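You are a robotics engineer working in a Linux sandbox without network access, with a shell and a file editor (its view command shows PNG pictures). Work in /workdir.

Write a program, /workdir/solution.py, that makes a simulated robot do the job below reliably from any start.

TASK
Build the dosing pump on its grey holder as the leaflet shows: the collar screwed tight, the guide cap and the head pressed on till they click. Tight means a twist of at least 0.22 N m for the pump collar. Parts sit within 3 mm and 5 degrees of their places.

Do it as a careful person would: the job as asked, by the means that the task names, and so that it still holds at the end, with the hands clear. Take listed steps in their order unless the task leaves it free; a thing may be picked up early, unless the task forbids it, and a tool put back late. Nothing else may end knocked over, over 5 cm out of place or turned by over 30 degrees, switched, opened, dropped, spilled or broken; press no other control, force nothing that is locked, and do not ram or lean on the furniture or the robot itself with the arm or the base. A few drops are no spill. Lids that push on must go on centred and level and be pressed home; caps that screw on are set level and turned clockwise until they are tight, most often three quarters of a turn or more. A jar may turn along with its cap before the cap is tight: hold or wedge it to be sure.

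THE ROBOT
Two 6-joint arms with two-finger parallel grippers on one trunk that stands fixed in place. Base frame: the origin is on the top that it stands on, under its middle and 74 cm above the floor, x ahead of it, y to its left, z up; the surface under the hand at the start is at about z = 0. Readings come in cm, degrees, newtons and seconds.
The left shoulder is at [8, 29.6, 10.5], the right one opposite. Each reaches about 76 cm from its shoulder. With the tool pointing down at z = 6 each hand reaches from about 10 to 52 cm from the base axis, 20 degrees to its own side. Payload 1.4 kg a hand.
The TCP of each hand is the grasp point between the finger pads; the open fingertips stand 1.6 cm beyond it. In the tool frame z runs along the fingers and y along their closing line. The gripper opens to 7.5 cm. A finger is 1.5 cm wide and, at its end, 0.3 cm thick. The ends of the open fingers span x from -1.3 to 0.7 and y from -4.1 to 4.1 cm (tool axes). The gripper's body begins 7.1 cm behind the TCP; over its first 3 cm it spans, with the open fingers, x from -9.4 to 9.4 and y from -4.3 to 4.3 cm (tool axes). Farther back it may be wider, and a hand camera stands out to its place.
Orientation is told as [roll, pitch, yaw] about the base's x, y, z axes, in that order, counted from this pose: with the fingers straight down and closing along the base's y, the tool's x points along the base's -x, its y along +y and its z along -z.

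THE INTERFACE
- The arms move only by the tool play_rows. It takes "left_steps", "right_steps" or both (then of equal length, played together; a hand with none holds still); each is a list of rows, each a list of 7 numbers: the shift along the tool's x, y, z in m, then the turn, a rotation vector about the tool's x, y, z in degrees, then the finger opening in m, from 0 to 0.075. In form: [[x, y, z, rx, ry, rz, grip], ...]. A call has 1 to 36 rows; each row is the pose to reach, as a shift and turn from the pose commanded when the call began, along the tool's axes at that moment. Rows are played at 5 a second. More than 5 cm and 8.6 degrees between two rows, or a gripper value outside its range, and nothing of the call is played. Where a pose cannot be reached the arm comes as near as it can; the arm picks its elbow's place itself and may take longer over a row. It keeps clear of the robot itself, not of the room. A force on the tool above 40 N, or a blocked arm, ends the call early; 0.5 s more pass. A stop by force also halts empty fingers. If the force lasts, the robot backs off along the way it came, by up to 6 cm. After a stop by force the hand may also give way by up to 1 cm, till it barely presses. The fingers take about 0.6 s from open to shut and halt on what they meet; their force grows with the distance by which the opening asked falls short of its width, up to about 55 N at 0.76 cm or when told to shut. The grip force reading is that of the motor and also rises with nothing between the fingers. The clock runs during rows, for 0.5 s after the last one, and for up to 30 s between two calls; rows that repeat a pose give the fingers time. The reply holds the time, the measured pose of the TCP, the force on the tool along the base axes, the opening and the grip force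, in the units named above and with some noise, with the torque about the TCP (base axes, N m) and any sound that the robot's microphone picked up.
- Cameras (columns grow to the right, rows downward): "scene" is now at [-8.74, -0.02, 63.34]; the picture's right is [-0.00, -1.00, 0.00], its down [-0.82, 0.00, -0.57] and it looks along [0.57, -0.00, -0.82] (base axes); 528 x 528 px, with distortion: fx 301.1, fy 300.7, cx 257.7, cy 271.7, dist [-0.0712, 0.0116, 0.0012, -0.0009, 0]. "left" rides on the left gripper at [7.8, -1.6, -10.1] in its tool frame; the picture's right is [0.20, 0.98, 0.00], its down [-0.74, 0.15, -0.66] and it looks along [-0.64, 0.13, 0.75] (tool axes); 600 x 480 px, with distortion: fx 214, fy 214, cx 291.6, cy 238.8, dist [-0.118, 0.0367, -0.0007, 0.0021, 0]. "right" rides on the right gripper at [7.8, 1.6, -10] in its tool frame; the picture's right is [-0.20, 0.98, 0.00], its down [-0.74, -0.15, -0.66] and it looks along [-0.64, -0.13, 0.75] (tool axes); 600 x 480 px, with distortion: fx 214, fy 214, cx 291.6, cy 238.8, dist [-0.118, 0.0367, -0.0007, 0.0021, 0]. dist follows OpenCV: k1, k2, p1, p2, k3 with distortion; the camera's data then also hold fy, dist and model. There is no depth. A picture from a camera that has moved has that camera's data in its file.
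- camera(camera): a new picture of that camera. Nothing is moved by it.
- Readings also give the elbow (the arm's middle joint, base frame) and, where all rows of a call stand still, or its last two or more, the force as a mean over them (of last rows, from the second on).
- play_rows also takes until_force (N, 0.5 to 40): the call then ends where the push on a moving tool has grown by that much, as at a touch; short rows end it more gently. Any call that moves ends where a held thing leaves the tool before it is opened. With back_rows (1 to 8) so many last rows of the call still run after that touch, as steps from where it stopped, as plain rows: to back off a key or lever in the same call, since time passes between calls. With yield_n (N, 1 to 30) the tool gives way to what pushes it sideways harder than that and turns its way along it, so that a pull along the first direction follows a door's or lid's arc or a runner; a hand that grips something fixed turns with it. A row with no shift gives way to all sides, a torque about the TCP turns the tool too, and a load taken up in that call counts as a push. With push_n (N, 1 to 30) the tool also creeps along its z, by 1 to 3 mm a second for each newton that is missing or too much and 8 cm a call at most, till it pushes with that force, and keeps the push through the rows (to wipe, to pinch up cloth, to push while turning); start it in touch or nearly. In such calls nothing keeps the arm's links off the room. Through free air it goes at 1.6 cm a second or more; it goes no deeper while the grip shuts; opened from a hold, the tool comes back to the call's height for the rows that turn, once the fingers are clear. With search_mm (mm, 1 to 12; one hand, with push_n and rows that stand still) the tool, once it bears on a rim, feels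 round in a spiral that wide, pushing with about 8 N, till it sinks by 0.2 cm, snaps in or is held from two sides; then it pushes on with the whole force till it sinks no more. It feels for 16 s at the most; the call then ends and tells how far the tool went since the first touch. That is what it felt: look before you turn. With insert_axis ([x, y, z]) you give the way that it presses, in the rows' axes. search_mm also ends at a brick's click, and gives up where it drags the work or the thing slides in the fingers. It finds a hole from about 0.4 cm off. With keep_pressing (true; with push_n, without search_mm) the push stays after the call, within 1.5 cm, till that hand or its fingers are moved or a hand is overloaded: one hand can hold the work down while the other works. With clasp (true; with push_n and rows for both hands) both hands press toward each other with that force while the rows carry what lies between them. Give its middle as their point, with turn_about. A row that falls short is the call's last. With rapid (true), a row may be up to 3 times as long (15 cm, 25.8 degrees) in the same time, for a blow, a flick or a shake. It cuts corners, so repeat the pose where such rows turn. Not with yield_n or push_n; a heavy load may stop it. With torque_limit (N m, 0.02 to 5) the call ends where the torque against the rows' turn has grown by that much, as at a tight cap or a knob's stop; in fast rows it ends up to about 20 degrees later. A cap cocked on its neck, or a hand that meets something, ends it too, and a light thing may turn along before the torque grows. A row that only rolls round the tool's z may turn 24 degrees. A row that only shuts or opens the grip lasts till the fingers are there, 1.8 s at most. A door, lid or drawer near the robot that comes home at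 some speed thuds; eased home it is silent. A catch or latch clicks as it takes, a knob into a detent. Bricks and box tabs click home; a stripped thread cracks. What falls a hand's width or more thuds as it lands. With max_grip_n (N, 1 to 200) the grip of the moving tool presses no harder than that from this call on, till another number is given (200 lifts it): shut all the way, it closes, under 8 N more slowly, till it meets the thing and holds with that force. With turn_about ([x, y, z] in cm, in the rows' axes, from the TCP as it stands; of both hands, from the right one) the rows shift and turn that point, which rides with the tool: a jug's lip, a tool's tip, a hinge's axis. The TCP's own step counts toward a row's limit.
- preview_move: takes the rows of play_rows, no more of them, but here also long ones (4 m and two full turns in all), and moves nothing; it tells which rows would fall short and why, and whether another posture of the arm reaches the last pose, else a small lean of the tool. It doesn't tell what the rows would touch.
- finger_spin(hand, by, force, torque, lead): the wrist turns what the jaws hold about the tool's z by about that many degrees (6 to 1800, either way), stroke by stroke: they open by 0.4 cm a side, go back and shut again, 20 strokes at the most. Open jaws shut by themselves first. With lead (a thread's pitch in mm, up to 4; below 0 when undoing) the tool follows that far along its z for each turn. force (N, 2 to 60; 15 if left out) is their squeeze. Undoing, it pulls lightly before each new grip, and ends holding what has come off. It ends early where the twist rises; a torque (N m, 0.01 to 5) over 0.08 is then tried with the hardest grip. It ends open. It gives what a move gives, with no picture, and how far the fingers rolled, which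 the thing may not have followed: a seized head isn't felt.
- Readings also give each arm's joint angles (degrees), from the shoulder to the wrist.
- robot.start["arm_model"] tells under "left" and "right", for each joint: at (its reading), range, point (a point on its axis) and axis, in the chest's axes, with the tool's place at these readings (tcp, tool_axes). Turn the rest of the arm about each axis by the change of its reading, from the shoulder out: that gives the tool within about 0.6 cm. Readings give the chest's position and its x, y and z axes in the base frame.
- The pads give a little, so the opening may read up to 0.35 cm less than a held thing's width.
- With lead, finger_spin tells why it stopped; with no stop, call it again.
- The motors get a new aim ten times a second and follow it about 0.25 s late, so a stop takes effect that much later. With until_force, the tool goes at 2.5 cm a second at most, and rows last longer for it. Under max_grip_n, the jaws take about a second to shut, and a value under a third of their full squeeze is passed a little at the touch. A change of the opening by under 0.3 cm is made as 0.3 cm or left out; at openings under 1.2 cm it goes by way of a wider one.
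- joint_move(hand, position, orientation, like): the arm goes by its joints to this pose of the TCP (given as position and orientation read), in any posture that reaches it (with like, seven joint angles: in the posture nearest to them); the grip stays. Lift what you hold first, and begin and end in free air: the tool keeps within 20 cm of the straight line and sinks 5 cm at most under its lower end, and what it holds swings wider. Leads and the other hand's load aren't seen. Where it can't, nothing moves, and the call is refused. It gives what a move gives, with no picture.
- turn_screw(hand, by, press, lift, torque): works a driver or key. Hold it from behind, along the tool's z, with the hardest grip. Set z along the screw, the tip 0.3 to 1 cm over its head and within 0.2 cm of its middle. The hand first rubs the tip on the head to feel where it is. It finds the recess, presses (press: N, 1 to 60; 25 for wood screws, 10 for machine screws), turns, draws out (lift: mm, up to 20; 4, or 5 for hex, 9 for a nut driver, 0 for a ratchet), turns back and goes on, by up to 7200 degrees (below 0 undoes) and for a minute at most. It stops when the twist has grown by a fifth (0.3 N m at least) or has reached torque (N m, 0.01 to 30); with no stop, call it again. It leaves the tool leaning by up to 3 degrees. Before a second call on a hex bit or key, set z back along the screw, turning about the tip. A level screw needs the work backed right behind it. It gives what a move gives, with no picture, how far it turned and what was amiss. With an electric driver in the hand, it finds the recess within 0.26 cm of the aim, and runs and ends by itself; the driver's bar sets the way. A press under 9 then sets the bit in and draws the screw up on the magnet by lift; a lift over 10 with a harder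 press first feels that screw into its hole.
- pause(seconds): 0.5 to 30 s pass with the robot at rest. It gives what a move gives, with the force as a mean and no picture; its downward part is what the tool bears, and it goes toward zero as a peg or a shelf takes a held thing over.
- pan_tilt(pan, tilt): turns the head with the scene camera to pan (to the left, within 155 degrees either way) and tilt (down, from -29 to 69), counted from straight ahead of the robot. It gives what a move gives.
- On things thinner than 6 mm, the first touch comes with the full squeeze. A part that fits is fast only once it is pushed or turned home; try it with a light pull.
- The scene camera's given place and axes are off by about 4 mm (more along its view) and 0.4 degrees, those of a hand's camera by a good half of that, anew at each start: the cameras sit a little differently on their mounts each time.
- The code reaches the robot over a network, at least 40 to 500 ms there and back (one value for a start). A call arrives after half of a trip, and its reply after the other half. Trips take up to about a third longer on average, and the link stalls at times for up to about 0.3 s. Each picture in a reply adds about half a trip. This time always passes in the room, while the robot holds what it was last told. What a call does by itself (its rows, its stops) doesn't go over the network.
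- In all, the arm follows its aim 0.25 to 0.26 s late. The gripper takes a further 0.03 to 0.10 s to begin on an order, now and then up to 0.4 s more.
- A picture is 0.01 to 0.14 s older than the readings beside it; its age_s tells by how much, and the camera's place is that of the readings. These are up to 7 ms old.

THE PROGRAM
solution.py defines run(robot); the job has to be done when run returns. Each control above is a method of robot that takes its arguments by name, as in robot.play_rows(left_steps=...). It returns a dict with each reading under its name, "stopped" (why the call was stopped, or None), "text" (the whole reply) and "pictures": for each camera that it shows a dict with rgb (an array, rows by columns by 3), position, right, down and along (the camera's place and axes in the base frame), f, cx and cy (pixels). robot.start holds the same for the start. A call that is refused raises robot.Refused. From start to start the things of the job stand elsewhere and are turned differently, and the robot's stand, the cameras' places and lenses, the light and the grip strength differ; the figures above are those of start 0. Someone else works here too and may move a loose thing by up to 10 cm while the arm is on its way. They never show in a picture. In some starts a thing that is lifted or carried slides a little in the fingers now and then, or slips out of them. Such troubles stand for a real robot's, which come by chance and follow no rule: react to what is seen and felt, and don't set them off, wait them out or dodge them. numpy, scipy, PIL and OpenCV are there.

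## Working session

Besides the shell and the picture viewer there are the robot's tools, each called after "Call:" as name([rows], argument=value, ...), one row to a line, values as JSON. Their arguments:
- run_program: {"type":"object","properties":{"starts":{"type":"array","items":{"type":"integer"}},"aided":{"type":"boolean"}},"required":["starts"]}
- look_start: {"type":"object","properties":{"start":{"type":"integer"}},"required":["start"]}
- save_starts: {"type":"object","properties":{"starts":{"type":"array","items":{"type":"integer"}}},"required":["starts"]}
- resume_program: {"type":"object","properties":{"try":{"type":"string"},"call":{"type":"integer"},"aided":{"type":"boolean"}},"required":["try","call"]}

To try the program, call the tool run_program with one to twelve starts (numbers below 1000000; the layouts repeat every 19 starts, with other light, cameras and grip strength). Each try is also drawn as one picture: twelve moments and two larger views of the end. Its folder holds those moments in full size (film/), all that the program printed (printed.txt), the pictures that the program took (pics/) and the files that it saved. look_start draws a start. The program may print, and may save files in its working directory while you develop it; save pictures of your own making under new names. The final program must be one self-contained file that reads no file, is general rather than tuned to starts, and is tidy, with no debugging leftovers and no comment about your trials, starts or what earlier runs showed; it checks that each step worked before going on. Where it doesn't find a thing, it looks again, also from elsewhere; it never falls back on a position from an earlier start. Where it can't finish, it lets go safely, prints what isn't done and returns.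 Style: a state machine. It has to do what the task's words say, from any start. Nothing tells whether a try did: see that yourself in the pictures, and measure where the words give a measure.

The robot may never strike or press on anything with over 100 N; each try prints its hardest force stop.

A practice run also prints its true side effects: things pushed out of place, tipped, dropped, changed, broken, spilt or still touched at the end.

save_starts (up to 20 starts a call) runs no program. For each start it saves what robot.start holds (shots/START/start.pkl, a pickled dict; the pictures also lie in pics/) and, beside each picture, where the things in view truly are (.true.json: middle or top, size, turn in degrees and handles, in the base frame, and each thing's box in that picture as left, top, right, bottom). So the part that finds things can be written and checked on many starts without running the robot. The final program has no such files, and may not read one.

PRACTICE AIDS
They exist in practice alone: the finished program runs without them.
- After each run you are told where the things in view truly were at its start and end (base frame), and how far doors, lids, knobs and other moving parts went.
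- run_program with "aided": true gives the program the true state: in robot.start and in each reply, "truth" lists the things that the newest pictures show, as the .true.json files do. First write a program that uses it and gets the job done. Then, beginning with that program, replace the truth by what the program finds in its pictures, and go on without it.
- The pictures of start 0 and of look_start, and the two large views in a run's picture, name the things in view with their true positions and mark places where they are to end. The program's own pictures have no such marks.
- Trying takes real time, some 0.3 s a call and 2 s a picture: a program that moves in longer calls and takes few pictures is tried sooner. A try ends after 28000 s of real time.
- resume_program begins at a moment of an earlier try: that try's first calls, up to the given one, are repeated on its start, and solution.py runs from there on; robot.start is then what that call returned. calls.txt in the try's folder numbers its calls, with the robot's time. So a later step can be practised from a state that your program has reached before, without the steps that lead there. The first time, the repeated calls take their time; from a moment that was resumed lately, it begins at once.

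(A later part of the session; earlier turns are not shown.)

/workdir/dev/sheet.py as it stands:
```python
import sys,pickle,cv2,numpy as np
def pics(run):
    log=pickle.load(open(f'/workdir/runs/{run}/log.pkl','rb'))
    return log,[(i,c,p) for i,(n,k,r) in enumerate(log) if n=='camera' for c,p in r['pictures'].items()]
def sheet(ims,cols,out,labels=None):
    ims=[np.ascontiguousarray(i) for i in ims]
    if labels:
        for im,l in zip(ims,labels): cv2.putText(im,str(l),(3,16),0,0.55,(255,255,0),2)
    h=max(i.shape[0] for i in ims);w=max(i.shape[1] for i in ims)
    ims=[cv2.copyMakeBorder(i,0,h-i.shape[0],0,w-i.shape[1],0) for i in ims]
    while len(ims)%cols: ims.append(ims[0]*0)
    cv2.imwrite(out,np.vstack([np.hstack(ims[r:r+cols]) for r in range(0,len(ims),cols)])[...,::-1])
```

```bash
cd /workdir; cat src/g_plan.py src/h_job.py dev/harness.py dev/lib.py dev/fs.py dev/sub.py
```

```text
# ---------------------------------------------------------------- the steps and their grasps

class Step(NamedTuple):
    part: str
    width: float    # across the place where the fingers take it
    tip: float      # height of the fingertips over its foot
    squeeze: float  # newtons
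    entry: float    # height of its foot when it meets what is built so far
    seat: float     # height of its foot when it is let go
    aside: float = 0.0  # from its axis to the wall by which it is taken


STEPS = [
    Step("gasket", 0.6, -0.2, 12, RIM + 0.2, RIM + 0.1, aside=2.15),
    Step("barrel", 3.52, 7.3, 25, 8.3, 1.76),
    Step("ball", 1.6, 0.25, 15, 10.1, 10.1),
    Step("cage", 2.95, 0.95, 15, 10.1, 9.35),
    Step("spring", 2.6, 1.7, 10, 10.1, 8.7),
    Step("piston", 1.3, 5.4, 25, 10.1, 8.2),
    Step("collar", 5.68, 0.75, 25, 15.7, 7.1),
    Step("cap", 4.2, 0.3, 40, 15.7, 9.1),
    Step("head", 3.96, 1.3, 40, 15.7, 14.2),
]
PINCH = np.array([0.05, 0.0, 1.15])
TIP_CORNERS = np.array([(x, 0.0, z) for z, far, near, _ in FINGER[:2] for x in (far, near)])
LOOK_HEIGHT = 4.5


class Grasp(NamedTuple):
    arm: Arm
    heading: float
    lean: float
    opening: float
    aside: float

    def pose(self, step, foot):
        """The tool's pose with its fingers at an upright part."""
        axes = leaning(self.heading, self.lean)
        overhang = -((TIP_CORNERS - PINCH) @ axes[2]).min()
        return Pose(foot + UP * (step.tip + overhang) - axes @ (PINCH + [0, self.aside, 0]), axes)


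def grasps(arms, step, body, obstacles):
    """The grasps that reach a standing part and keep clear of the rest, the best first."""
    foot = body.pose.p
    near = [obstacle for obstacle in obstacles if obstacle.distance(foot[None])[0] < 20]
    openings = {min(step.width + spare, Arm.WIDEST) for spare in (2.2, 1.4, 0.8)}
    swept = {opening: np.vstack([hand_points(step.width), hand_points(opening)]) for opening in openings}
    options = [Grasp(arm, arm.heading_to(foot) + swing, *rest) for arm, swing, *rest in itertools.product(
        arms, range(-105, 106, 15), range(2, 43, 5), openings, {step.aside, -step.aside})]

    def effort(grasp):
        reach = np.linalg.norm((foot - grasp.arm.chain.points[0])[:2])
        swing = abs(grasp.heading - grasp.arm.heading_to(foot))
        return swing / 60 + abs(grasp.lean - 20) / 15 + max(reach - 32, 0) / 10 - grasp.opening / 2

    queue = sorted((effort(grasp), i, False) for i, grasp in enumerate(options))
    while queue:
        cost, i, rated = heapq.heappop(queue)
        grasp = options[i]
        tool = grasp.pose(step, foot)
        if not rated:
            points = tool.to_world(swept[grasp.opening])
            room = min(clearance(points, near), points[-len(BODY_POINTS):, 2].min())
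            if room > 0.1:
                heapq.heappush(queue, (cost + 3 * max(1.5 - room, 0) ** 2, i, True))
        elif all(grasp.arm.joints_for(tool.shifted(UP * z), margin=4.0) is not None for z in (0, LOOK_HEIGHT)):
            yield grasp


# ---------------------------------------------------------------- the job

class Job:
    """The state machine. Each state is a method that returns the next one."""

    def __init__(self, robot):
        self.link = Link(robot)
        self.arms = [Arm(self.link, hand) for hand in ("left", "right")]
        self.bench = Bench()
        self.todo = list(STEPS)
        self.grasp = self.held = self.in_hand = None

    @property
    def step(self):
        return self.todo[0]

    @property
    def arm(self):
        return self.grasp.arm

    @property
    def watcher(self):
        return next(arm for arm in self.arms if arm is not self.arm)

    def on_axis(self, height):
        return np.r_[self.bench.holder.pose.p[:2], height]

    # -- moves that several states use

    def travel(self, arm, goal):
        points = hand_points(max(arm.opening, arm.grip))
        if self.held and arm is self.arm:
            points = np.vstack([points, self.in_hand.to_world(surface_points(self.held))])
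        other = next(a for a in self.arms if a is not arm)
        if np.linalg.norm(goal.p - arm.pose.p) > 8:
            arm.drift = np.zeros(6)
        reply = arm.follow(route(arm, goal, points, self.bench.obstacles() + [OtherArm(other, other.q)]))
        if reply["stopped"]:
            raise Setback(f"the {arm.hand} arm was stopped: {reply['stopped']}")

    def park(self, arm):
        goal = Pose(arm.chain.points[0] * [1, 1, 0] + [18, 0, 24], leaning(0, 30))
        if np.linalg.norm(arm.pose.p - goal.p) > 4:
            self.travel(arm, goal)

    def face_holder(self, arm, back, height, lean, aside=0.0):
        heading = arm.heading_to(self.bench.holder.pose.p)
        spot = self.on_axis(height) + about_z(heading) @ [-back, aside, 0]
        self.travel(arm, Pose(spot, leaning(arm.heading_to(spot), lean)))

    def sight_holder(self, arm, span):
        view = arm.look()
        bodies = self.bench.fixed + [view.fingers]
        shift = Outline(view, bodies).best_shift(view, span)
        shifts = {(view, body): shift for body in self.bench.fixed}
        support = fit([view], bodies, [Prior(view, view.pose, 1.5, 3.0)], (8, 6, 4, 3, 2, 2), shifts)
        return view, support[view, self.bench.holder][0]

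    def measure_held(self, settled=True):
        """Where the held part is, from both hands' pictures. A settled one keeps its place unless it has slid."""
        views = [self.arm.look(), self.watcher.look()]
        fingers = [view.fingers for view in views]
        priors = [Prior(view, view.pose, 0.3, 0.5) for view in views]
        fit(views, self.bench.fixed + fingers, priors, (5, 3, 2))
        camera, poses, tries = self.arm.mount.inverse(), [view.pose for view in views], []
        for slack, spans, bonus in ((0.15, (2, 2), 0.06), (1.0, (6, 4, 3, 2, 2), 0.0))[not settled:]:
            for view, pose in zip(views, poses):
                view.pose = pose
            self.held.pose = views[0].pose * camera * self.in_hand
            grip = Prior(self.held, camera * self.in_hand, slack * np.array([0.4, 0.15, 0.4]),
                         slack * np.array([2.0, 4.0, 4.0]), camera.R, views[0])
            support = fit(views, self.bench.fixed + [self.held] + fingers, priors + [grip], spans)
            shares = [support[view, self.held][0] for view in views]
            tries.append((np.mean(shares) + bonus, shares, self.held.pose, [view.pose for view in views]))
        _, shares, self.held.pose, poses = max(tries, key=lambda attempt: attempt[0])
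        for arm, view, pose in zip((self.arm, self.watcher), views, poses):
            view.pose = pose
            arm.trust(view)
        self.in_hand = self.arm.pose.inverse() * self.held.pose
        return shares

    def tool_for(self, foot):
        """The tool's pose that stands the held part upright with its foot at a point."""
        part = self.arm.pose * self.in_hand
        upright = turn(np.cross(part.R[:, 2], UP)) @ part.R
        if self.step.part == "head":
            upright = about_z(self.bench.holder.pose.yaw - 90)
        return Pose(foot, upright) * self.in_hand.inverse()

    def pump_poses(self, grasp, body):
        """The tool's poses over the pump and at the seat, if this grasp reaches them."""
        heading = grasp.arm.heading_to(self.bench.holder.pose.p)
        if self.step.part == "head":
            heading = grasp.heading + self.bench.holder.pose.yaw - 90 - body.pose.yaw
            if abs(abs(wrap(body.pose.yaw - grasp.heading)) - 90) < 42:
                return None
        turned = grasp._replace(heading=heading)
        poses = [turned.pose(self.step, self.on_axis(z)) for z in (self.step.entry + 2.5, self.step.seat)]
        return poses if all(grasp.arm.joints_for(pose, margin=4.0) is not None for pose in poses) else None

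    # -- states

    def start(self):
        for arm in self.arms:
            self.park(arm)
        return self.survey

    def calibrate(self):
        for arm in self.arms:
            view = arm.look()
            view.pose, view.hidden[int(0.6 * view.size[1]):] = arm.mount, 1
            fingers = Body("fingers", Pose(), finger_solids(arm.opening))
            shifts = {(view, fingers): Outline(view, [fingers]).best_shift(view, 12)}
            fit([view], [fingers], [Prior(view, arm.mount, 0.3, 0.25)], (4, 3, 2, 2), shifts)
            arm.mount, views = view.pose, []
            for place in ((14, 20, 22), (5, 18, 16, 8), (3, 13, 10), (5, 18, 22, -8)):
                self.face_holder(arm, *place)
                view, share = self.sight_holder(arm, 12 if views else 44)
                if share > 0.45:
                    views.append(view)
                    arm.calibrate(views, self.on_axis(3.0))
            self.park(arm)
        return self.find

    def approach(self):
        body = self.bench.loose[self.step.part]
        options = grasps(self.arms, self.step, body, self.bench.obstacles(body))
        self.grasp = next((grasp for grasp in options if self.pump_poses(grasp, body)), None)
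        if self.grasp is None:
            raise Setback("no grasp")
        self.park(self.watcher)
        self.arm.grip = self.grasp.opening
        self.travel(self.arm, self.grasp.pose(self.step, body.pose.p).shifted(UP * LOOK_HEIGHT))
        return self.pick

    def sight_part(self, body, span):
        view = self.arm.look()
        pose = view.pose
        bodies = self.bench.fixed + [body, view.fingers]
        shifts = {(view, body): Outline(view, [body, view.fingers]).best_shift(view, span)}
        priors = [Prior(view, pose, (0.3, 0.3, 0.15), 0.35), Prior(body, self.stand, (1.5, 1.5, 0.02), (0.1, 0.1, 15))]
        support = fit([view], bodies, priors, (4, 3, 2, 2), shifts)
        self.arm.trust(view)
        return support[view, body][0]

    def pick(self):
        arm, body = self.arm, self.bench.loose[self.step.part]
        self.stand = body.pose
        for height, span in ((2.0, 24), (0.7, 8), (0.0, 6)):
            if self.sight_part(body, span) < 0.3:
                raise Setback("not there")
            goal = self.grasp.pose(self.step, body.pose.p).shifted(UP * height)
            arm.slide(goal, 0.8)
        if np.linalg.norm((arm.pose.p - goal.p)[:2]) > 0.12:
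            arm.trim(np.zeros(3), goal.p)
        self.sight_part(body, 4)
        self.in_hand = arm.pose.inverse() * body.pose
        self.in_hand.p[1] += self.grasp.aside - self.in_hand.to_world(UP * self.step.tip)[1]
        arm.set_grip(0, self.step.squeeze)
        arm.slide(arm.pose.shifted(UP * LOOK_HEIGHT))
        if not -0.45 < arm.opening - self.step.width < 0.3:
            raise Setback("missed")
        self.held = self.bench.loose.pop(self.step.part)
        return self.carry

    def carry(self):
        self.travel(self.arm, self.pump_poses(self.grasp, self.held)[0])
        self.face_holder(self.watcher, 15, max(self.step.entry + 7, 17), 18)
        return self.align

    def align(self):
        arm = self.arm
        self.measure_held(settled=False)
        for gap in (1.3, 0.45):
            arm.slide(self.tool_for(self.on_axis(self.step.entry + gap)), 0.5)
            self.measure_held()
        for _ in range(3):
            if np.linalg.norm((self.held.pose.p - self.on_axis(0))[:2]) > 0.06:
                arm.trim(self.in_hand.p, self.on_axis(0))
                self.measure_held()
        return self.insert

    def insert(self):
        arm = self.arm
        arm.nudge(self.in_hand.p, self.on_axis(max(self.step.entry - 0.5, self.step.seat)), [2], [1])
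        self.measure_held()
        if self.step.seat < self.step.entry - 0.6:
            arm.slide(self.tool_for(self.on_axis(self.step.seat)), 0.4)
            self.measure_held()
        return {"collar": self.screw, "cap": self.press, "head": self.press}.get(self.step.part, self.let_go)

    def screw(self):
        return None

    def press(self):
        return None

    def let_go(self):
        arm = self.arm
        arm.set_grip(self.step.width + 1.2)
        arm.slide(arm.pose.shifted(UP * 3.0))
        return self.check

    def check(self):
        body, self.held = self.held, None
        if self.step.part not in ("ball", "cage", "spring"):
            body.pose = Pose(self.on_axis(self.step.seat), about_z(body.pose.yaw))
            views = [self.arm.look(), self.watcher.look()]
            priors = [Prior(view, view.pose, 0.3, 0.5) for view in views] + [Prior(body, body.pose, 0.3, (3, 3, 5))]
            fit(views, self.bench.fixed + [body] + [view.fingers for view in views], priors, (5, 4, 3, 2, 2))
            self.bench.built.append(body)
        self.todo.pop(0)
        return self.find if self.todo else None
"""dev wrapper: logs calls, fits; checkpoints at each state; optional truth for finding"""
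import lib, pickle, os, time, traceback, copy
from lib import *
class Proxy:
    def __init__(s,robot,n=0): s.r=robot; s.start=robot.start; s.Refused=robot.Refused; s.n=n; s.log=[]; s.truth={}; s.note(robot.start)
    def note(s,r):
        for t in r.get('truth') or []:
            if t['name']!='leaflet' or t['centre'][1]<40: s.truth[t['name']]=t
    def __getattr__(s,name):
        def f(**k):
            r=getattr(s.r,name)(**k); s.n+=1; s.note(r)
            s.log.append((s.n,name,k,{a:b for a,b in r.items() if a not in('truth',)}))
            extra=[l for l in r['text'].split('\n') if l.split(':')[0] not in KNOWN and 'joints allow' not in l and l!='taken']
            if r['stopped'] or extra: print(f'   [{s.n} {name}]',r['stopped'],extra)
            return r
        return f
KNOWN={'time_s','chest position','chest axes','head pan, tilt'}|{h+'_'+k for h in('left','right') for k in('position','orientation','force','ft_torque','opening','finger_force','joint angles','elbow','mean force')}
G={'px':None,'k':0,'state':'','draw':True,'job':None}
_fit=lib.fit
def fit_logged(views,bodies,priors,*a,**k):
    sup=_fit(views,bodies,priors,*a,**k)
    if G['draw'] and any(b.name not in('holder','tray','fingers') and b not in G['job'].bench.built for b in bodies):
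        t=time.process_time(); os.makedirs('fits',exist_ok=True); G['k']+=1
        ims=[overlay(v,bodies,420,span=2) for v in views]
        lab=[' '.join(f'{b.name[:4]}{sup[v,b][0]*100:.0f}' for b in bodies if (v,b) in sup and sup[v,b][1]) for v in views]
        sheet(ims,len(ims),f"fits/{G['px'].n:04d}_{G['state']}_{G['k']}.jpg",lab)
    return sup
lib.fit=fit_logged
def wrap_method(cls,name,after):
    f=getattr(cls,name)
    def g(self,*a,**k):
        r=f(self,*a,**k); after(self,r,*a,**k); return r
    g.__name__=name; setattr(cls,name,g)
def true_of(name):
    n={v:k for k,v in TN.items()}[name]; t=G['px'].truth.get(n)
    return t and f"true {t['centre']} tilt {t['tilt']} z {t['foot_top_z']}"+(f" yaw {t['yaw']}" if name=='head' else '')
def save_job(job,state):
    r=job.link.robot; rd=job.link.reading; job.link.robot=None; job.link.reading={k:v for k,v in rd.items() if k!='pictures'}
    os.makedirs('ck',exist_ok=True); pickle.dump((job,state,G['px'].truth),open(f"ck/{G['px'].n}.pkl",'wb')); job.link.robot=r; job.link.reading=rd
def drive(robot,resume=None,stop=None,state=None,setup=None):
    if resume:
        run,n=resume; px=Proxy(robot,n); job,name,truth=pickle.load(open(glob.glob(f'/workdir/runs/{run}*/ck/{n}.pkl')[0],'rb')); job.link.robot=px
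        px.truth={**truth,**px.truth}; name=state or name
    else:
        px=Proxy(robot); job=lib.Job(px); name='start'
    G['px']=px; G['job']=job
    if setup: setup(job)
    try:
        while name:
            G['state']=name+'_'+(job.todo[0].part if job.todo else ''); save_job(job,name)
            print(f"== {px.n} t={job.link.reading['time_s']} cpu={time.process_time():.0f} {G['state']}")
            if stop and stop(job,name): break
            nxt=job.advance(getattr(job,name)) if hasattr(job,'advance') else getattr(job,name)()
            name=nxt.__name__ if nxt else None
    except Exception: print(traceback.format_exc()[-1500:])
    finally: pickle.dump(px.log,open('log.pkl','wb'))
    return job
def truth_finder():
    def survey(self):
        v=self.link.view('scene'); T=G['px'].truth
        f=search_upright(v,SHAPES['holder'][:2],(15,-20),(50,20))[0][1]
        self.bench.holder=H=Body('holder',Pose(f)); self.bench.tray=Tr=Body('tray',Pose(f+[3,12.55,0]))
        lib.fit([v],[H,Tr],[Prior(b,b.pose,(1,1,.01),(.01,.01,3)) for b in(H,Tr)],(3,2,2,2))
        print('holder',H.pose.p,H.pose.yaw,'tray',Tr.pose.p-H.pose.p,Tr.pose.yaw)
        self.bench.loose=true_bodies(T.values())
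        for n,t in T.items():
            if n=='leaflet':
                d=about_z(t['yaw']+90)[:,0]; self.bench.others.append(Wall(np.r_[t['centre'][:2],0]-d*9.65,unit(-d+UP*.4)))
            elif n not in TN: self.bench.others.append(Post(t['centre'],t['foot_top_z'][1],max(t['size'][:2])/2))
        return self.calibrate
    def find(self):
        for a in self.arms: self.park(a)
        self.link.view('scene'); B=true_bodies(G['px'].truth.values()); self.bench.loose[self.step.part]=B[self.step.part]
        return self.approach
    lib.Job.survey=survey; lib.Job.find=find
def verbose():
    J=lib.Job
    wrap_method(J,'measure_held',lambda s,r,**k:print('  held',s.held.pose.p-s.on_axis(0),f'tilt {s.held.pose.tilt:.1f} yaw {s.held.pose.yaw:.0f} sup',np.array(r),'in',s.in_hand.p,f'o {s.arm.opening}','F',s.link.reading[s.arm.hand+'_force'],true_of(s.held.name)))
    wrap_method(J,'sight_part',lambda s,r,b,*a:print('  part',b.pose.p,f'sup {r:.2f} toolerr',s.arm.pose.p-s.grasp.pose(s.step,b.pose.p).p,true_of(b.name)))
    wrap_method(J,'approach',lambda s,r:s.grasp and print('  grasp',s.arm.hand,np.array(s.grasp[1:]),'radial',round(s.arm.heading_to(s.arm.pose.p))))
    wrap_method(lib.Arm,'calibrate',lambda s,r,*a:print('  cal',s.hand,s.offsets,s.base_shift,f'max {r:.1f}'))
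    wrap_method(lib.Arm,'set_grip',lambda s,r,*a:print('  grip',a,s.opening,s.link.reading[s.hand+'_finger_force']))
    wrap_method(lib.Arm,'slide',lambda s,r,g,*a,**k:print('     slide err',s.pose.p-g.p))
    wrap_method(lib.Arm,'nudge',lambda s,r,p,g,ax,*a,**k:print('     nudge err',(s.pose.to_world(p)-g)[ax]))

import glob,sys,pickle,json
sys.path.insert(0,'/workdir/dev')
for _f in sorted(glob.glob('/workdir/src/*.py')): exec(compile(open(_f).read(),_f,'exec'))
from sheet import sheet,pics
np.set_printoptions(precision=2,suppress=True,linewidth=200)
TP=np.array([(x,y,0.) for x in np.arange(10,50,1.5) for y in np.arange(-32,30,1.5)])
TN={'gasket':'gasket','pump barrel':'barrel','valve ball':'ball','ball cage':'cage','pump spring':'spring','piston':'piston','pump collar':'collar','guide cap':'cap','pump head':'head'}
def true_bodies(things):
    B={}
    for t in things:
        if t['name'] in TN:
            n=TN[t['name']]; p=np.array(t['centre'],float); p[2]=t['foot_top_z'][0] if n!='ball' else p[2]-.8
            R=about_z(t['yaw']) if n=='head' else np.eye(3)
            if n=='head': p-=R[:,0]*2.5
            B[n]=Body(n,Pose(p,R))
    return B
def overlay(view,bodies,zoom=3,box=None,span=2,pad=15):
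    o=Outline(view,bodies); im=np.clip(view.colour*150,0,255).astype(np.uint8)
    if not len(o.uv): return im
    off,w=o.measure(view,span)
    if box is None: box=np.r_[np.maximum(o.uv.min(0)-pad,0),np.minimum(o.uv.max(0)+pad,view.size)].astype(int)
    if zoom>20: zoom=zoom/max(box[2]-box[0],box[3]-box[1])
    im=cv2.resize(im[box[1]:box[3],box[0]:box[2]],None,fx=zoom,fy=zoom,interpolation=cv2.INTER_CUBIC)
    for uv,n,d,k in zip(o.uv,o.normal,off,w):
        a=(uv-box[:2]+.5)*zoom-.5; b=(uv+n*d-box[:2]+.5)*zoom-.5
        cv2.circle(im,tuple((a*8).astype(int)),10,(0,255,0) if k>.12 and abs(d)<1 else (255,0,255),-1,cv2.LINE_AA,3)
        if k>.12: cv2.line(im,tuple((a*8).astype(int)),tuple((b*8).astype(int)),(255,255,0),1,cv2.LINE_AA,3)
    return im[::-1,::-1] if view.f[0]<260 else im
def dims(views,bodies,span=2.5,acc=None,show=True):
    acc={} if acc is None else acc
    for v in views:
        o=Outline(v,bodies,1.5)
        if not len(o.uv): continue
        off,w=o.measure(v,span)
        for k in np.flatnonzero(w>.2):
            b=bodies[o.owner[k]]; s=b.solids[o.solid[k]]; F=b.pose*s.frame; L=F.to_local(o.points[k])
            if isinstance(s,Lathe):
                r=np.hypot(*L[:2]); on=np.abs(s.a-[r,L[2]]).max(1)<1e-6
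                key=(b.name,int(o.solid[k]),'circ' if on.any() else 'side',round(r,2),round(L[2],2) if on.any() else -1)
                D=np.array([[L[0]/r,L[1]/r,0],[0,0,1]])@F.R.T
            elif isinstance(s,Hull): continue
            elif 0:
                e=[0 if abs(L[a]-s.ends[0,a])<1e-6 else 1 if abs(L[a]-s.ends[1,a])<1e-6 else -1 for a in range(3)]
                a=0 if e[0]>=0 else 1
                if e[2]<0: continue
                key=(b.name,int(o.solid[k]),'xy'[a],round(abs(L[a]),2),round(L[2],2)); D=np.array([np.eye(3)[a]*np.sign(L[a]),[0,0,1]])@F.R.T
            else:
                key=(b.name,0,'ball',s.radius,-1); D=np.array([unit(L),[0,0,0]])@F.R.T
            J=(v.project(o.points[k]+1e-3*D)-o.uv[k])@o.normal[k]*1e3
            acc.setdefault(key,[]).append((J[0],J[1],off[k],w[k]))
    if show:
        for key in sorted(acc):
            A=np.array(acc[key])
            if len(A)<12: continue
            x=np.zeros(2)
            for _ in range(5):
                ww=A[:,3]/(1+((A[:,2]-A[:,:2]@x)/.5)**2); H=(A[:,:2].T*ww)@A[:,:2]+np.eye(2)*30
                x=np.linalg.solve(H,(A[:,:2].T*ww)@A[:,2])
            print(*key,len(A),'dr,dz',x,'sd',np.sqrt(np.diag(np.linalg.inv(H))))
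    return acc
def tool_of(log,i,c):
    for j in range(i,-1,-1):
        r=log[j][2]
        if c+'_position' in r: return Pose(r[c+'_position'],tool_axes(*r[c+'_orientation'])),r
def load(run,ck=None):
    d=glob.glob(f'/workdir/runs/{run}*')[0]; log={n:(name,k,r) for n,name,k,r in pickle.load(open(d+'/log.pkl','rb'))}
    cks=sorted(int(f.split('/')[-1][:-4]) for f in glob.glob(d+'/ck/*.pkl'))
    job=pickle.load(open(f'{d}/ck/{ck if ck is not None else cks[-1]}.pkl','rb'))[0]
    return log,job
def view_at(log,job,n):
    name,k,r=log[n]; c=k['camera']; v=View(r['pictures'][c],TP)
    if c!='scene':
        a=[a for a in job.arms if a.hand==c][0]; rd=next((log[m][2] for m in range(n,0,-1) if m in log and c+'_opening' in log[m][2]),job.link.reading); v.joints=a.chain.solve(Pose(rd[c+'_position'],tool_axes(*rd[c+'_orientation']))); v.pose=a.pose_at(v.joints)*a.mount
        o=next((log[m][2][c+'_opening'] for m in range(n,0,-1) if m in log and c+'_opening' in log[m][2]),7.5); v.fingers=Fingers(v,a.mount,o)
    return v
def raw(log,ns,out='/workdir/view/a.png',cols=3,box=None,zoom=1):
    ims=[]
    for n in ns:
        c=log[n][1]['camera']; im=log[n][2]['pictures'][c]['rgb']; im=im if c=='scene' else im[::-1,::-1]
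        if box: im=im[box[1]:box[3],box[0]:box[2]]
        ims.append(cv2.resize(np.ascontiguousarray(im),None,fx=zoom,fy=zoom,interpolation=cv2.INTER_CUBIC))
    sheet(ims,cols,out,[f"{n} {log[n][1]['camera']}" for n in ns])
import sys,glob,cv2
from sheet import sheet
run,lo,hi=sys.argv[1],int(sys.argv[2]),int(sys.argv[3]); cols=int(sys.argv[4]) if len(sys.argv)>4 else 4
fs=[f for f in sorted(glob.glob(f'/workdir/runs/{run}*/fits/*.jpg')) if lo<=int(f.split('/')[-1][:4])<=hi]
ims=[cv2.imread(f)[...,::-1].copy() for f in fs]
for im,f in zip(ims,fs): cv2.putText(im,f.split('/')[-1][:-4],(3,im.shape[0]-6),0,.5,(255,255,0),2)
sheet(ims,cols,'/workdir/view/a.png')
def sub(p,a,b):
    p='/workdir/src/'+p; s=open(p).read(); assert s.count(a)==1,(p,s.count(a),a); open(p,'w').write(s.replace(a,b))
```

```bash
cd /workdir; grep -v "slide err\|nudge err" runs/014_start4/printed.txt | cut -c1-230 | head -150
```

```text
== 0 t=0.0 cpu=1 start_gasket
== 2 t=5.9 cpu=1 survey_gasket
holder [32.79 -0.26  0.  ] -0.3576617646573892 tray [ 3.09 12.46 -0.  ] -0.24024948224889012
== 3 t=5.9 cpu=1 calibrate_gasket
  cal left [ 0.07 -0.68  1.38 -0.44  0.56  1.6 ] [-0.15  0.   -0.01] max 0.5
  cal left [ 0.68 -0.88  1.38 -0.01  0.53  2.19] [ 0.27  0.01 -0.01] max 1.2
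  cal left [ 0.44 -0.64  1.14  0.02  0.48  2.09] [ 0.16 -0.03 -0.02] max 1.2
  cal left [ 0.61 -0.61  1.13  0.07  0.57  2.29] [ 0.22  0.03 -0.02] max 1.3
  cal right [ 1.27 -0.97  1.21 -0.31  1.69  0.04] [-0.16 -0.   -0.01] max 0.6
  cal right [-0.12  0.27  0.23 -0.4   1.25 -1.21] [-0.82  0.03 -0.02] max 1.6
  cal right [ 0.38  0.15  0.27 -0.26  1.34 -0.74] [-0.5  -0.02 -0.03] max 1.4
  cal right [ 0.31  0.03  0.36 -0.23  1.28 -0.89] [-0.53  0.04 -0.04] max 1.2
== 23 t=39.1 cpu=4 find_gasket
== 24 t=39.1 cpu=4 approach_gasket
  grasp left [-88.18  22.     1.4   -2.15] radial -26
== 25 t=47.5 cpu=7 pick_gasket
  part [38.57 12.29  1.7 ] sup 0.86 toolerr [0.38 0.33 4.6 ] true [38.7, 12.5, 1.9] tilt 0 z [1.7, 2.1]
  part [38.59 12.3   1.7 ] sup 0.82 toolerr [0.14 0.12 1.86] true [38.7, 12.5, 1.9] tilt 0 z [1.7, 2.1]
  part [38.6  12.29  1.7 ] sup 0.88 toolerr [-0.04  0.04  0.69] true [38.7, 12.5, 1.9] tilt 0 z [1.7, 2.1]
  part [38.58 12.31  1.7 ] sup 0.83 toolerr [-0.03 -0.09  0.04] true [38.7, 12.5, 1.9] tilt 0 z [1.7, 2.1]
  grip (0, 12) 0.55 12.2
== 34 t=59.3 cpu=8 carry_gasket
== 36 t=66.5 cpu=8 align_gasket
  held [ 0.12  0.03 10.1 ] tilt 2.1 yaw 40 sup [0.82 0.93] in [ 0.24 -2.13  1.69] o 0.56 F [3.4, -2.6, 1.3] true [33.1, 0.0, 10.4] tilt 2 z [10.1, 10.7]
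  held [-0.04  0.01  9.36] tilt 0.1 yaw 40 sup [0.74 0.69] in [ 0.24 -2.13  1.69] o 0.56 F [3.8, -3.2, 1.0] true [33.0, 0.0, 9.6] tilt 1 z [9.4, 9.9]
  held [-0.04 -0.03  8.82] tilt 0.1 yaw 40 sup [0.71 0.66] in [ 0.25 -2.13  1.69] o 0.56 F [2.2, -2.9, 2.3] true [33.0, 0.0, 9.1] tilt 1 z [8.9, 9.3]
== 44 t=72.7 cpu=10 insert_gasket
  held [-0.09  0.02  7.97] tilt 1.0 yaw 40 sup [0.73 0.72] in [ 0.27 -2.11  1.69] o 0.55 F [0.2, 1.4, 2.2] true [32.9, 0.0, 8.3] tilt 2 z [8.0, 8.6]
== 47 t=75.9 cpu=11 let_go_gasket
  grip (1.7999999999999998,) 1.75 0.1
== 49 t=80.6 cpu=11 check_gasket
== 51 t=80.6 cpu=11 find_barrel
== 54 t=88.5 cpu=12 approach_barrel
  grasp left [-56.72  22.     5.72   0.  ] radial -57
== 55 t=92.5 cpu=12 pick_barrel
  part [21.69  5.76 -0.  ] sup 0.74 toolerr [0.22 0.06 4.25] true [21.9, 5.8, 4.2] tilt 0 z [0.0, 8.4]
  part [21.69  5.75 -0.  ] sup 0.76 toolerr [-0.05 -0.18  1.86] true [21.9, 5.8, 4.2] tilt 0 z [0.0, 8.4]
  part [21.72  5.69 -0.  ] sup 0.84 toolerr [-0.16 -0.01  0.75] true [21.9, 5.8, 4.2] tilt 0 z [0.0, 8.4]
  part [21.74  5.64 -0.01] sup 0.88 toolerr [ 0.01  0.07 -0.03] true [21.9, 5.8, 4.2] tilt 0 z [0.0, 8.4]
  grip (0, 25) 3.5 21.1
== 66 t=107.3 cpu=13 carry_barrel
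== 68 t=114.1 cpu=13 align_barrel
  held [-0.03 -0.09 10.76] tilt 1.3 yaw 9 sup [0.82 0.76] in [ 2.86 -0.2   8.55] o 3.5 F [-3.1, 2.9, -3.8] true [33.1, -0.1, 14.9] tilt 1 z [10.7, 19.2]
  held [0.04 0.11 9.04] tilt 0.8 yaw 9 sup [0.85 0.71] in [ 2.86 -0.21  8.54] o 3.5 F [4.2, -3.3, 2.3] true [33.1, 0.0, 13.2] tilt 1 z [9.0, 17.5]
  held [-0.1   0.02  8.65] tilt 0.2 yaw 10 sup [0.84 0.64] in [ 2.86 -0.21  8.54] o 3.5 F [3.2, -3.5, 1.9] true [33.0, -0.1, 12.8] tilt 1 z [8.6, 17.1]
  held [0.04 0.03 8.66] tilt 0.2 yaw 10 sup [0.85 0.65] in [ 2.87 -0.21  8.54] o 3.5 F [1.5, -2.3, 0.7] true [33.1, -0.1, 12.8] tilt 1 z [8.6, 17.1]
== 80 t=124.6 cpu=17 insert_barrel
  held [-0.1   0.16  7.92] tilt 1.7 yaw 10 sup [0.85 0.72] in [ 2.9  -0.21  8.53] o 3.5 F [-1.0, 1.7, 1.2] true [33.0, 0.0, 12.1] tilt 2 z [7.8, 16.4]
  held [-0.08 -0.03  1.82] tilt 0.3 yaw 10 sup [0.99 0.68] in [ 2.89 -0.21  8.52] o 3.5 F [2.6, -3.3, 3.0] true [33.0, -0.1, 6.0] tilt 1 z [1.8, 10.3]
== 86 t=134.1 cpu=19 let_go_barrel
  grip (4.72,) 4.7 0.0
== 88 t=139.2 cpu=19 check_barrel
== 90 t=139.2 cpu=19 find_ball
== 93 t=147.4 cpu=19 approach_ball
  grasp left [41.73 22.    3.8   0.  ] radial -19
== 94 t=151.2 cpu=19 pick_ball
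  part [42.39 16.93 -0.  ] sup 0.61 toolerr [0.81 0.74 4.68] true [42.7, 17.9, 0.8] tilt 0 z [0.0, 1.6]
  part [42.11 16.97 -0.  ] sup 0.64 toolerr [ 0.19 -0.05  1.96] true [42.7, 17.9, 0.8] tilt 0 z [0.0, 1.6]
  part [42.54 17.55 -0.  ] sup 0.89 toolerr [-0.42 -0.59  0.54] true [42.7, 17.9, 0.8] tilt 0 z [0.0, 1.6]
  part [42.51 17.51 -0.  ] sup 0.93 toolerr [-0.01 -0.21 -0.06] true [42.7, 17.9, 0.8] tilt 0 z [0.0, 1.6]
  grip (0, 15) 1.46 13.9
== 103 t=163.7 cpu=20 carry_ball
== 105 t=172.6 cpu=20 align_ball
  held [ 0.28 -0.02 12.56] tilt 0.5 yaw -90 sup [0.74 0.83] in [ 0.1  -0.    1.88] o 1.46 F [1.7, -0.5, -0.3] true [33.5, -0.2, 13.3] tilt 1 z [12.5, 14.1]
  held [ 0.04  0.17 11.32] tilt 0.5 yaw -90 sup [0.67 1.  ] in [ 0.11 -0.01  1.86] o 1.46 F [4.1, -3.9, 2.4] true [33.3, 0.0, 12.1] tilt 1 z [11.2, 12.9]
  held [-0.09  0.06 10.48] tilt 0.3 yaw -90 sup [0.67 1.  ] in [ 0.1  -0.01  1.89] o 1.46 F [3.4, -3.9, 0.4] true [33.1, -0.1, 11.3] tilt 1 z [10.4, 12.1]
  held [ 0.01 -0.07 10.45] tilt 0.1 yaw -90 sup [0.67 1.  ] in [ 0.1  -0.01  1.9 ] o 1.46 F [0.6, -0.9, 0.7] true [33.2, -0.2, 11.2] tilt 1 z [10.4, 12.1]
  held [ 0.02 -0.05 10.45] tilt 0.1 yaw -90 sup [0.67 1.  ] in [ 0.09 -0.01  1.91] o 1.46 F [1.5, -1.9, 0.7] true [33.2, -0.2, 11.2] tilt 1 z [10.4, 12.1]
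== 120 t=186.6 cpu=25 insert_ball
  held [-0.02 -0.01 10.39] tilt 0.1 yaw -90 sup [0.76 1.  ] in [ 0.1  -0.01  1.91] o 1.46 F [0.0, -0.6, 2.1] true [33.2, -0.2, 11.1] tilt 1 z [10.3, 12.0]
== 123 t=189.8 cpu=26 let_go_ball
  grip (2.8,) 2.77 0.1
== 125 t=194.8 cpu=26 check_ball
== 125 t=194.8 cpu=26 find_cage
== 128 t=201.8 cpu=26 approach_cage
  grasp left [ 3.52 22.    5.15  0.  ] radial -12
== 129 t=205.8 cpu=26 pick_cage
  part [49.61 20.7  -0.  ] sup 1.00 toolerr [0.12 0.46 4.24] true [49.9, 21.1, 0.9] tilt 0 z [0.0, 1.8]
  part [49.59 20.7  -0.  ] sup 1.00 toolerr [-0.23  0.03  1.86] true [49.9, 21.1, 0.9] tilt 0 z [0.0, 1.8]
  part [49.79 20.83 -0.  ] sup 1.00 toolerr [-0.26  0.    0.7 ] true [49.9, 21.1, 0.9] tilt 0 z [0.0, 1.8]
  part [49.89 20.79  0.  ] sup 0.96 toolerr [-0.06 -0.05 -0.18] true [49.9, 21.1, 0.9] tilt 0 z [0.0, 1.8]
  grip (0, 15) 2.89 15.0
== 138 t=218.0 cpu=27 carry_cage
== 140 t=225.4 cpu=27 align_cage
  held [-0.04  0.06 12.64] tilt 0.7 yaw -52 sup [0.49 0.67] in [0.5  0.02 2.39] o 2.89 F [2.2, -3.2, 0.5] true [33.0, 0.0, 13.6] tilt 0 z [12.7, 14.5]
  held [-0.03  0.02 11.52] tilt 0.3 yaw -52 sup [0.56 0.7 ] in [0.51 0.02 2.39] o 2.89 F [0.3, -1.3, 1.3] true [33.0, 0.0, 12.5] tilt 1 z [11.6, 13.4]
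  held [ 0.07  0.02 10.67] tilt 0.2 yaw -52 sup [0.55 0.65] in [0.51 0.02 2.38] o 2.89 F [0.3, -1.0, 1.2] true [33.1, 0.0, 11.6] tilt 1 z [10.7, 12.6]
  held [ 0.05  0.02 10.66] tilt 0.1 yaw -52 sup [0.55 0.75] in [0.52 0.02 2.37] o 2.89 F [0.4, -0.5, -0.3] true [33.1, 0.0, 11.6] tilt 1 z [10.7, 12.5]
== 151 t=235.2 cpu=31 insert_cage
  held [-0.01 -0.02  9.64] tilt 1.3 yaw -52 sup [0.26 0.55] in [0.52 0.02 2.38] o 2.89 F [-0.8, -0.3, 1.4] true [33.1, -0.1, 10.6] tilt 2 z [9.6, 11.6]
  held [-0.01 -0.03  9.43] tilt 0.1 yaw -52 sup [0.18 0.43] in [0.52 0.01 2.39] o 2.89 F [3.6, -2.4, 2.1] true [33.1, -0.1, 10.4] tilt 1 z [9.5, 11.3]
== 157 t=242.2 cpu=33 let_go_cage
  grip (4.15,) 4.19 0.0
== 159 t=247.2 cpu=33 check_cage
== 159 t=247.2 cpu=33 find_spring
== 162 t=254.2 cpu=33 approach_spring
  grasp right [59.57 22.    4.8   0.  ] radial 60
== 163 t=258.1 cpu=33 pick_spring
  part [22.79 -1.07 -0.  ] sup 0.77 toolerr [0.49 0.18 4.67] true [23.1, -0.9, 1.5] tilt 0 z [0.0, 3.0]
  part [22.83 -1.07 -0.  ] sup 0.62 toolerr [0.05 0.12 2.03] true [23.1, -0.9, 1.5] tilt 0 z [0.0, 3.0]
  part [22.81 -1.04 -0.  ] sup 0.68 toolerr [-0.07 -0.04  0.73] true [23.1, -0.9, 1.5] tilt 0 z [0.0, 3.0]
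  part [22.79 -0.99 -0.  ] sup 0.70 toolerr [-0.03  0.01 -0.01] true [23.1, -0.9, 1.5] tilt 0 z [0.0, 3.0]
  grip (0, 10) 2.58 9.2
== 172 t=271.0 cpu=35 carry_spring
== 174 t=277.5 cpu=35 align_spring
  held [-0.09  0.12 12.33] tilt 3.7 yaw -14 sup [0.66 0.33] in [ 0.96 -0.05  3.51] o 2.58 F [-2.9, -2.5, -2.4] true [33.0, 0.1, 14.3] tilt 0 z [12.8, 15.9]
  held [ 0.21 -0.24 11.45] tilt 0.9 yaw -14 sup [0.65 0.64] in [ 0.95 -0.05  3.52] o 2.58 F [-0.8, 0.2, 1.4] true [33.4, -0.3, 13.5] tilt 3 z [11.9, 15.1]
  held [ 0.07 -0.14 10.41] tilt 0.5 yaw -15 sup [0.66 0.59] in [ 0.96 -0.05  3.53] o 2.58 F [2.6, 2.5, 0.5] true [33.3, -0.2, 12.4] tilt 4 z [10.8, 14.0]
  held [ 0.07 -0.03 10.4 ] tilt 0.2 yaw -15 sup [0.7  0.61] in [ 0.96 -0.04  3.54] o 2.58 F [0.8, 0.8, 0.5] true [33.3, -0.1, 12.4] tilt 4 z [10.8, 14.1]
  held [-0.01  0.07 10.41] tilt 0.2 yaw -15 sup [0.6  0.65] in [ 0.96 -0.04  3.54] o 2.58 F [0.8, 0.3, 0.3] true [33.2, -0.1, 12.4] tilt 4 z [10.8, 14.1]
  held [-0.01  0.06 10.41] tilt 0.2 yaw -15 sup [0.58 0.74] in [ 0.96 -0.04  3.54] o 2.58 F [0.9, 1.3, 0.1] true [33.2, -0.1, 12.4] tilt 4 z [10.8, 14.1]
== 192 t=294.6 cpu=41 insert_spring
  held [-0.03  0.02  9.83] tilt 0.7 yaw -15 sup [0.65 0.7 ] in [ 0.98 -0.05  3.52] o 2.58 F [-0.7, -0.3, 0.2] true [33.2, -0.1, 11.8] tilt 5 z [10.2, 13.5]
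  held [-0.04 -0.03  8.34] tilt 0.8 yaw -15 sup [0.82 0.71] in [ 0.99 -0.05  3.5 ] o 2.58 F [3.7, 3.4, 2.0] true [33.2, -0.1, 10.3] tilt 5 z [8.7, 12.0]
== 198 t=301.8 cpu=43 let_go_spring
  grip (3.8,) 3.78 0.0
== 200 t=307.3 cpu=43 check_spring
== 200 t=307.3 cpu=43 find_piston
== 203 t=314.4 cpu=43 approach_piston
  grasp left [-32.63  22.     3.5    0.  ] radial -33
== 204 t=318.8 cpu=43 pick_piston
  part [47.    3.28  0.  ] sup 0.61 toolerr [0.2  0.4  4.79] true [47.1, 3.7, 3.8] tilt 0 z [0.0, 7.6]
  part [46.96  3.3   0.  ] sup 0.60 toolerr [ 0.01 -0.11  1.41] true [47.1, 3.7, 3.8] tilt 0 z [0.0, 7.6]
  part [46.95  3.31 -0.  ] sup 0.55 toolerr [0.13 0.05 0.23] true [47.1, 3.7, 3.8] tilt 0 z [0.0, 7.6]
  part [46.94  3.33 -0.  ] sup 0.47 toolerr [ 0.04 -0.01 -0.51] true [47.1, 3.7, 3.8] tilt 0 z [0.0, 7.6]
  grip (0, 25) 1.3 22.7
== 213 t=330.6 cpu=44 carry_piston
== 215 t=337.4 cpu=44 align_piston
  held [ 0.09  0.05 13.03] tilt 4.4 yaw -16 sup [0.47 0.81] in [2.06 0.13 6.39] o 1.3 F [3.2, -2.3, 2.6] true [33.1, -0.1, 16.8] tilt 1 z [13.0, 20.6]
  held [-0.13  0.02 11.34] tilt 0.5 yaw -16 sup [0.55 0.77] in [2.05 0.13 6.38] o 1.3 F [-1.0, 0.5, 0.7] true [33.1, 0.0, 15.1] tilt 4 z [11.2, 19.0]
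  held [-0.02 -0.07 10.42] tilt 0.6 yaw -16 sup [0.44 0.7 ] in [2.07 0.13 6.38] o 1.3 F [-0.5, -0.4, 1.4] true [33.2, -0.1, 14.2] tilt 4 z [10.3, 18.1]
  held [-0.01 -0.04 10.39] tilt 0.7 yaw -16 sup [0.47 0.73] in [2.08 0.13 6.37] o 1.3 F [-0.6, 0.7, 0.3] true [33.3, -0.1, 14.2] tilt 4 z [10.2, 18.1]
== 226 t=347.6 cpu=49 insert_piston
  held [-0.01 -0.03  9.53] tilt 0.7 yaw -16 sup [0.51 0.75] in [2.09 0.12 6.37] o 1.3 F [-1.2, 1.1, -0.4] true [33.3, -0.1, 13.3] tilt 4 z [9.4, 17.3]
  held [-0.12  0.14  8.43] tilt 0.4 yaw -16 sup [0.37 0.53] in [2.17 0.13 6.12] o 1.3 F [2.7, -4.3, 1.9] true [33.3, 0.0, 12.0] tilt 4 z [8.1, 16.0]
== 232 t=355.6 cpu=51 let_go_piston
  grip (2.5,) 2.5 0.1
== 234 t=360.6 cpu=51 check_piston
== 236 t=360.6 cpu=52 find_collar
== 239 t=368.9 cpu=52 approach_collar
  grasp right [ 8.3 22.   7.5  0. ] radial 8
== 240 t=372.3 cpu=52 pick_collar
  part [ 36.53 -25.74  -0.  ] sup 0.99 toolerr [0.5  0.17 4.71] true [36.8, -25.5, 1.1] tilt 0 z [0.0, 2.1]
  part [ 36.57 -25.82  -0.  ] sup 0.98 toolerr [-0.02  0.14  2.09] true [36.8, -25.5, 1.1] tilt 0 z [0.0, 2.1]
  part [ 36.49 -25.79   0.  ] sup 0.91 toolerr [0.05 0.06 0.7 ] true [36.8, -25.5, 1.1] tilt 0 z [0.0, 2.1]
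  part [ 36.48 -25.79   0.  ] sup 0.86 toolerr [ 0.12  0.03 -0.04] true [36.8, -25.5, 1.1] tilt 0 z [0.0, 2.1]
  grip (0, 25) 5.58 21.1
== 249 t=384.2 cpu=53 carry_collar
== 251 t=392.6 cpu=53 align_collar
  held [-0.34 -0.11 18.3 ] tilt 0.5 yaw 44 sup [0.77 0.41] in [ 0.59 -0.03  2.28] o 5.58 F [-1.4, -1.1, -1.0] true [32.8, -0.2, 19.5] tilt 1 z [18.4, 20.6]
```

View /workdir/start0/pics/000_scene.png

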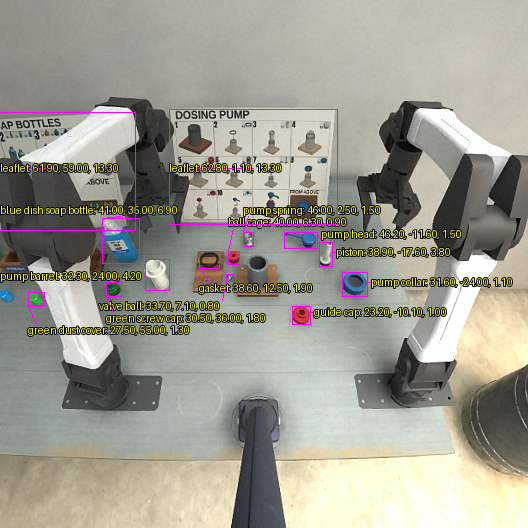

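```bash
cd /workdir; grep -v "nudge err" runs/014_start4/printed.txt | cut -c1-230 | tail -22; cd dev; python fs.py 014 204 236 4; ls ../runs/014_start4 ../runs/014_start4/film
```

```text
  part [ 36.53 -25.74  -0.  ] sup 0.99 toolerr [0.5  0.17 4.71] true [36.8, -25.5, 1.1] tilt 0 z [0.0, 2.1]
     slide err [0.01 0.07 0.03]
  part [ 36.57 -25.82  -0.  ] sup 0.98 toolerr [-0.02  0.14  2.09] true [36.8, -25.5, 1.1] tilt 0 z [0.0, 2.1]
     slide err [ 0.06 -0.04  0.05]
  part [ 36.49 -25.79   0.  ] sup 0.91 toolerr [0.05 0.06 0.7 ] true [36.8, -25.5, 1.1] tilt 0 z [0.0, 2.1]
     slide err [0.07 0.04 0.02]
  part [ 36.48 -25.79   0.  ] sup 0.86 toolerr [ 0.12  0.03 -0.04] true [36.8, -25.5, 1.1] tilt 0 z [0.0, 2.1]
  grip (0, 25) 5.58 21.1
     slide err [-0.1  -0.01 -0.42]
== 249 t=384.2 cpu=53 carry_collar
== 251 t=392.6 cpu=53 align_collar
  held [-0.34 -0.11 18.3 ] tilt 0.5 yaw 44 sup [0.77 0.41] in [ 0.59 -0.03  2.28] o 5.58 F [-1.4, -1.1, -1.0] true [32.8, -0.2, 19.5] tilt 1 z [18.4, 20.6]
     slide err [ 0.01 -0.01 -0.58]
  held [-0.17  0.1  16.43] tilt 0.8 yaw 44 sup [0.81 0.42] in [ 0.59 -0.03  2.27] o 5.58 F [2.5, 4.2, 2.1] true [33.0, 0.0, 17.6] tilt 2 z [16.4, 18.7]
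     slide err [ 0.03 -0.   -0.29]
  held [ 0.05 -0.04 15.82] tilt 0.8 yaw 44 sup [0.83 0.44] in [ 0.59 -0.03  2.27] o 5.58 F [3.9, 4.1, 2.4] true [33.2, -0.1, 17.0] tilt 2 z [15.8, 18.1]
  held [ 0.    0.   15.76] tilt 0.8 yaw 44 sup [0.82 0.31] in [ 0.59 -0.03  2.27] o 5.58 F [1.1, 1.2, 0.4] true [33.2, -0.1, 16.9] tilt 2 z [15.7, 18.1]
== 262 t=403.3 cpu=59 insert_collar
  held [ 0.03  0.01 15.53] tilt 1.1 yaw 44 sup [0.84 0.5 ] in [ 0.59 -0.03  2.28] o 5.58 F [-0.3, -1.1, 1.2] true [33.2, -0.1, 16.7] tilt 2 z [15.5, 17.9]
     slide err [-0.19  0.09  0.6 ]
  held [-0.07  0.05  7.65] tilt 0.3 yaw 44 sup [0.73 0.69] in [ 0.6  -0.03  2.32] o 5.57 F [1.3, 3.6, 4.5] true [33.0, 0.0, 8.8] tilt 0 z [7.7, 9.8]
== 268 t=414.8 cpu=62 screw_collar
../runs/014_start4:
calls.txt
ck
film
film.png
fits
log.pkl
pics
printed.txt
solution.py

../runs/014_start4/film:
00_0s.png
01_19s.png
02_39s.png
03_73s.png
04_95s.png
05_120s.png
06_148s.png
07_190s.png
08_225s.png
09_284s.png
10_352s.png
11_416s.png
```

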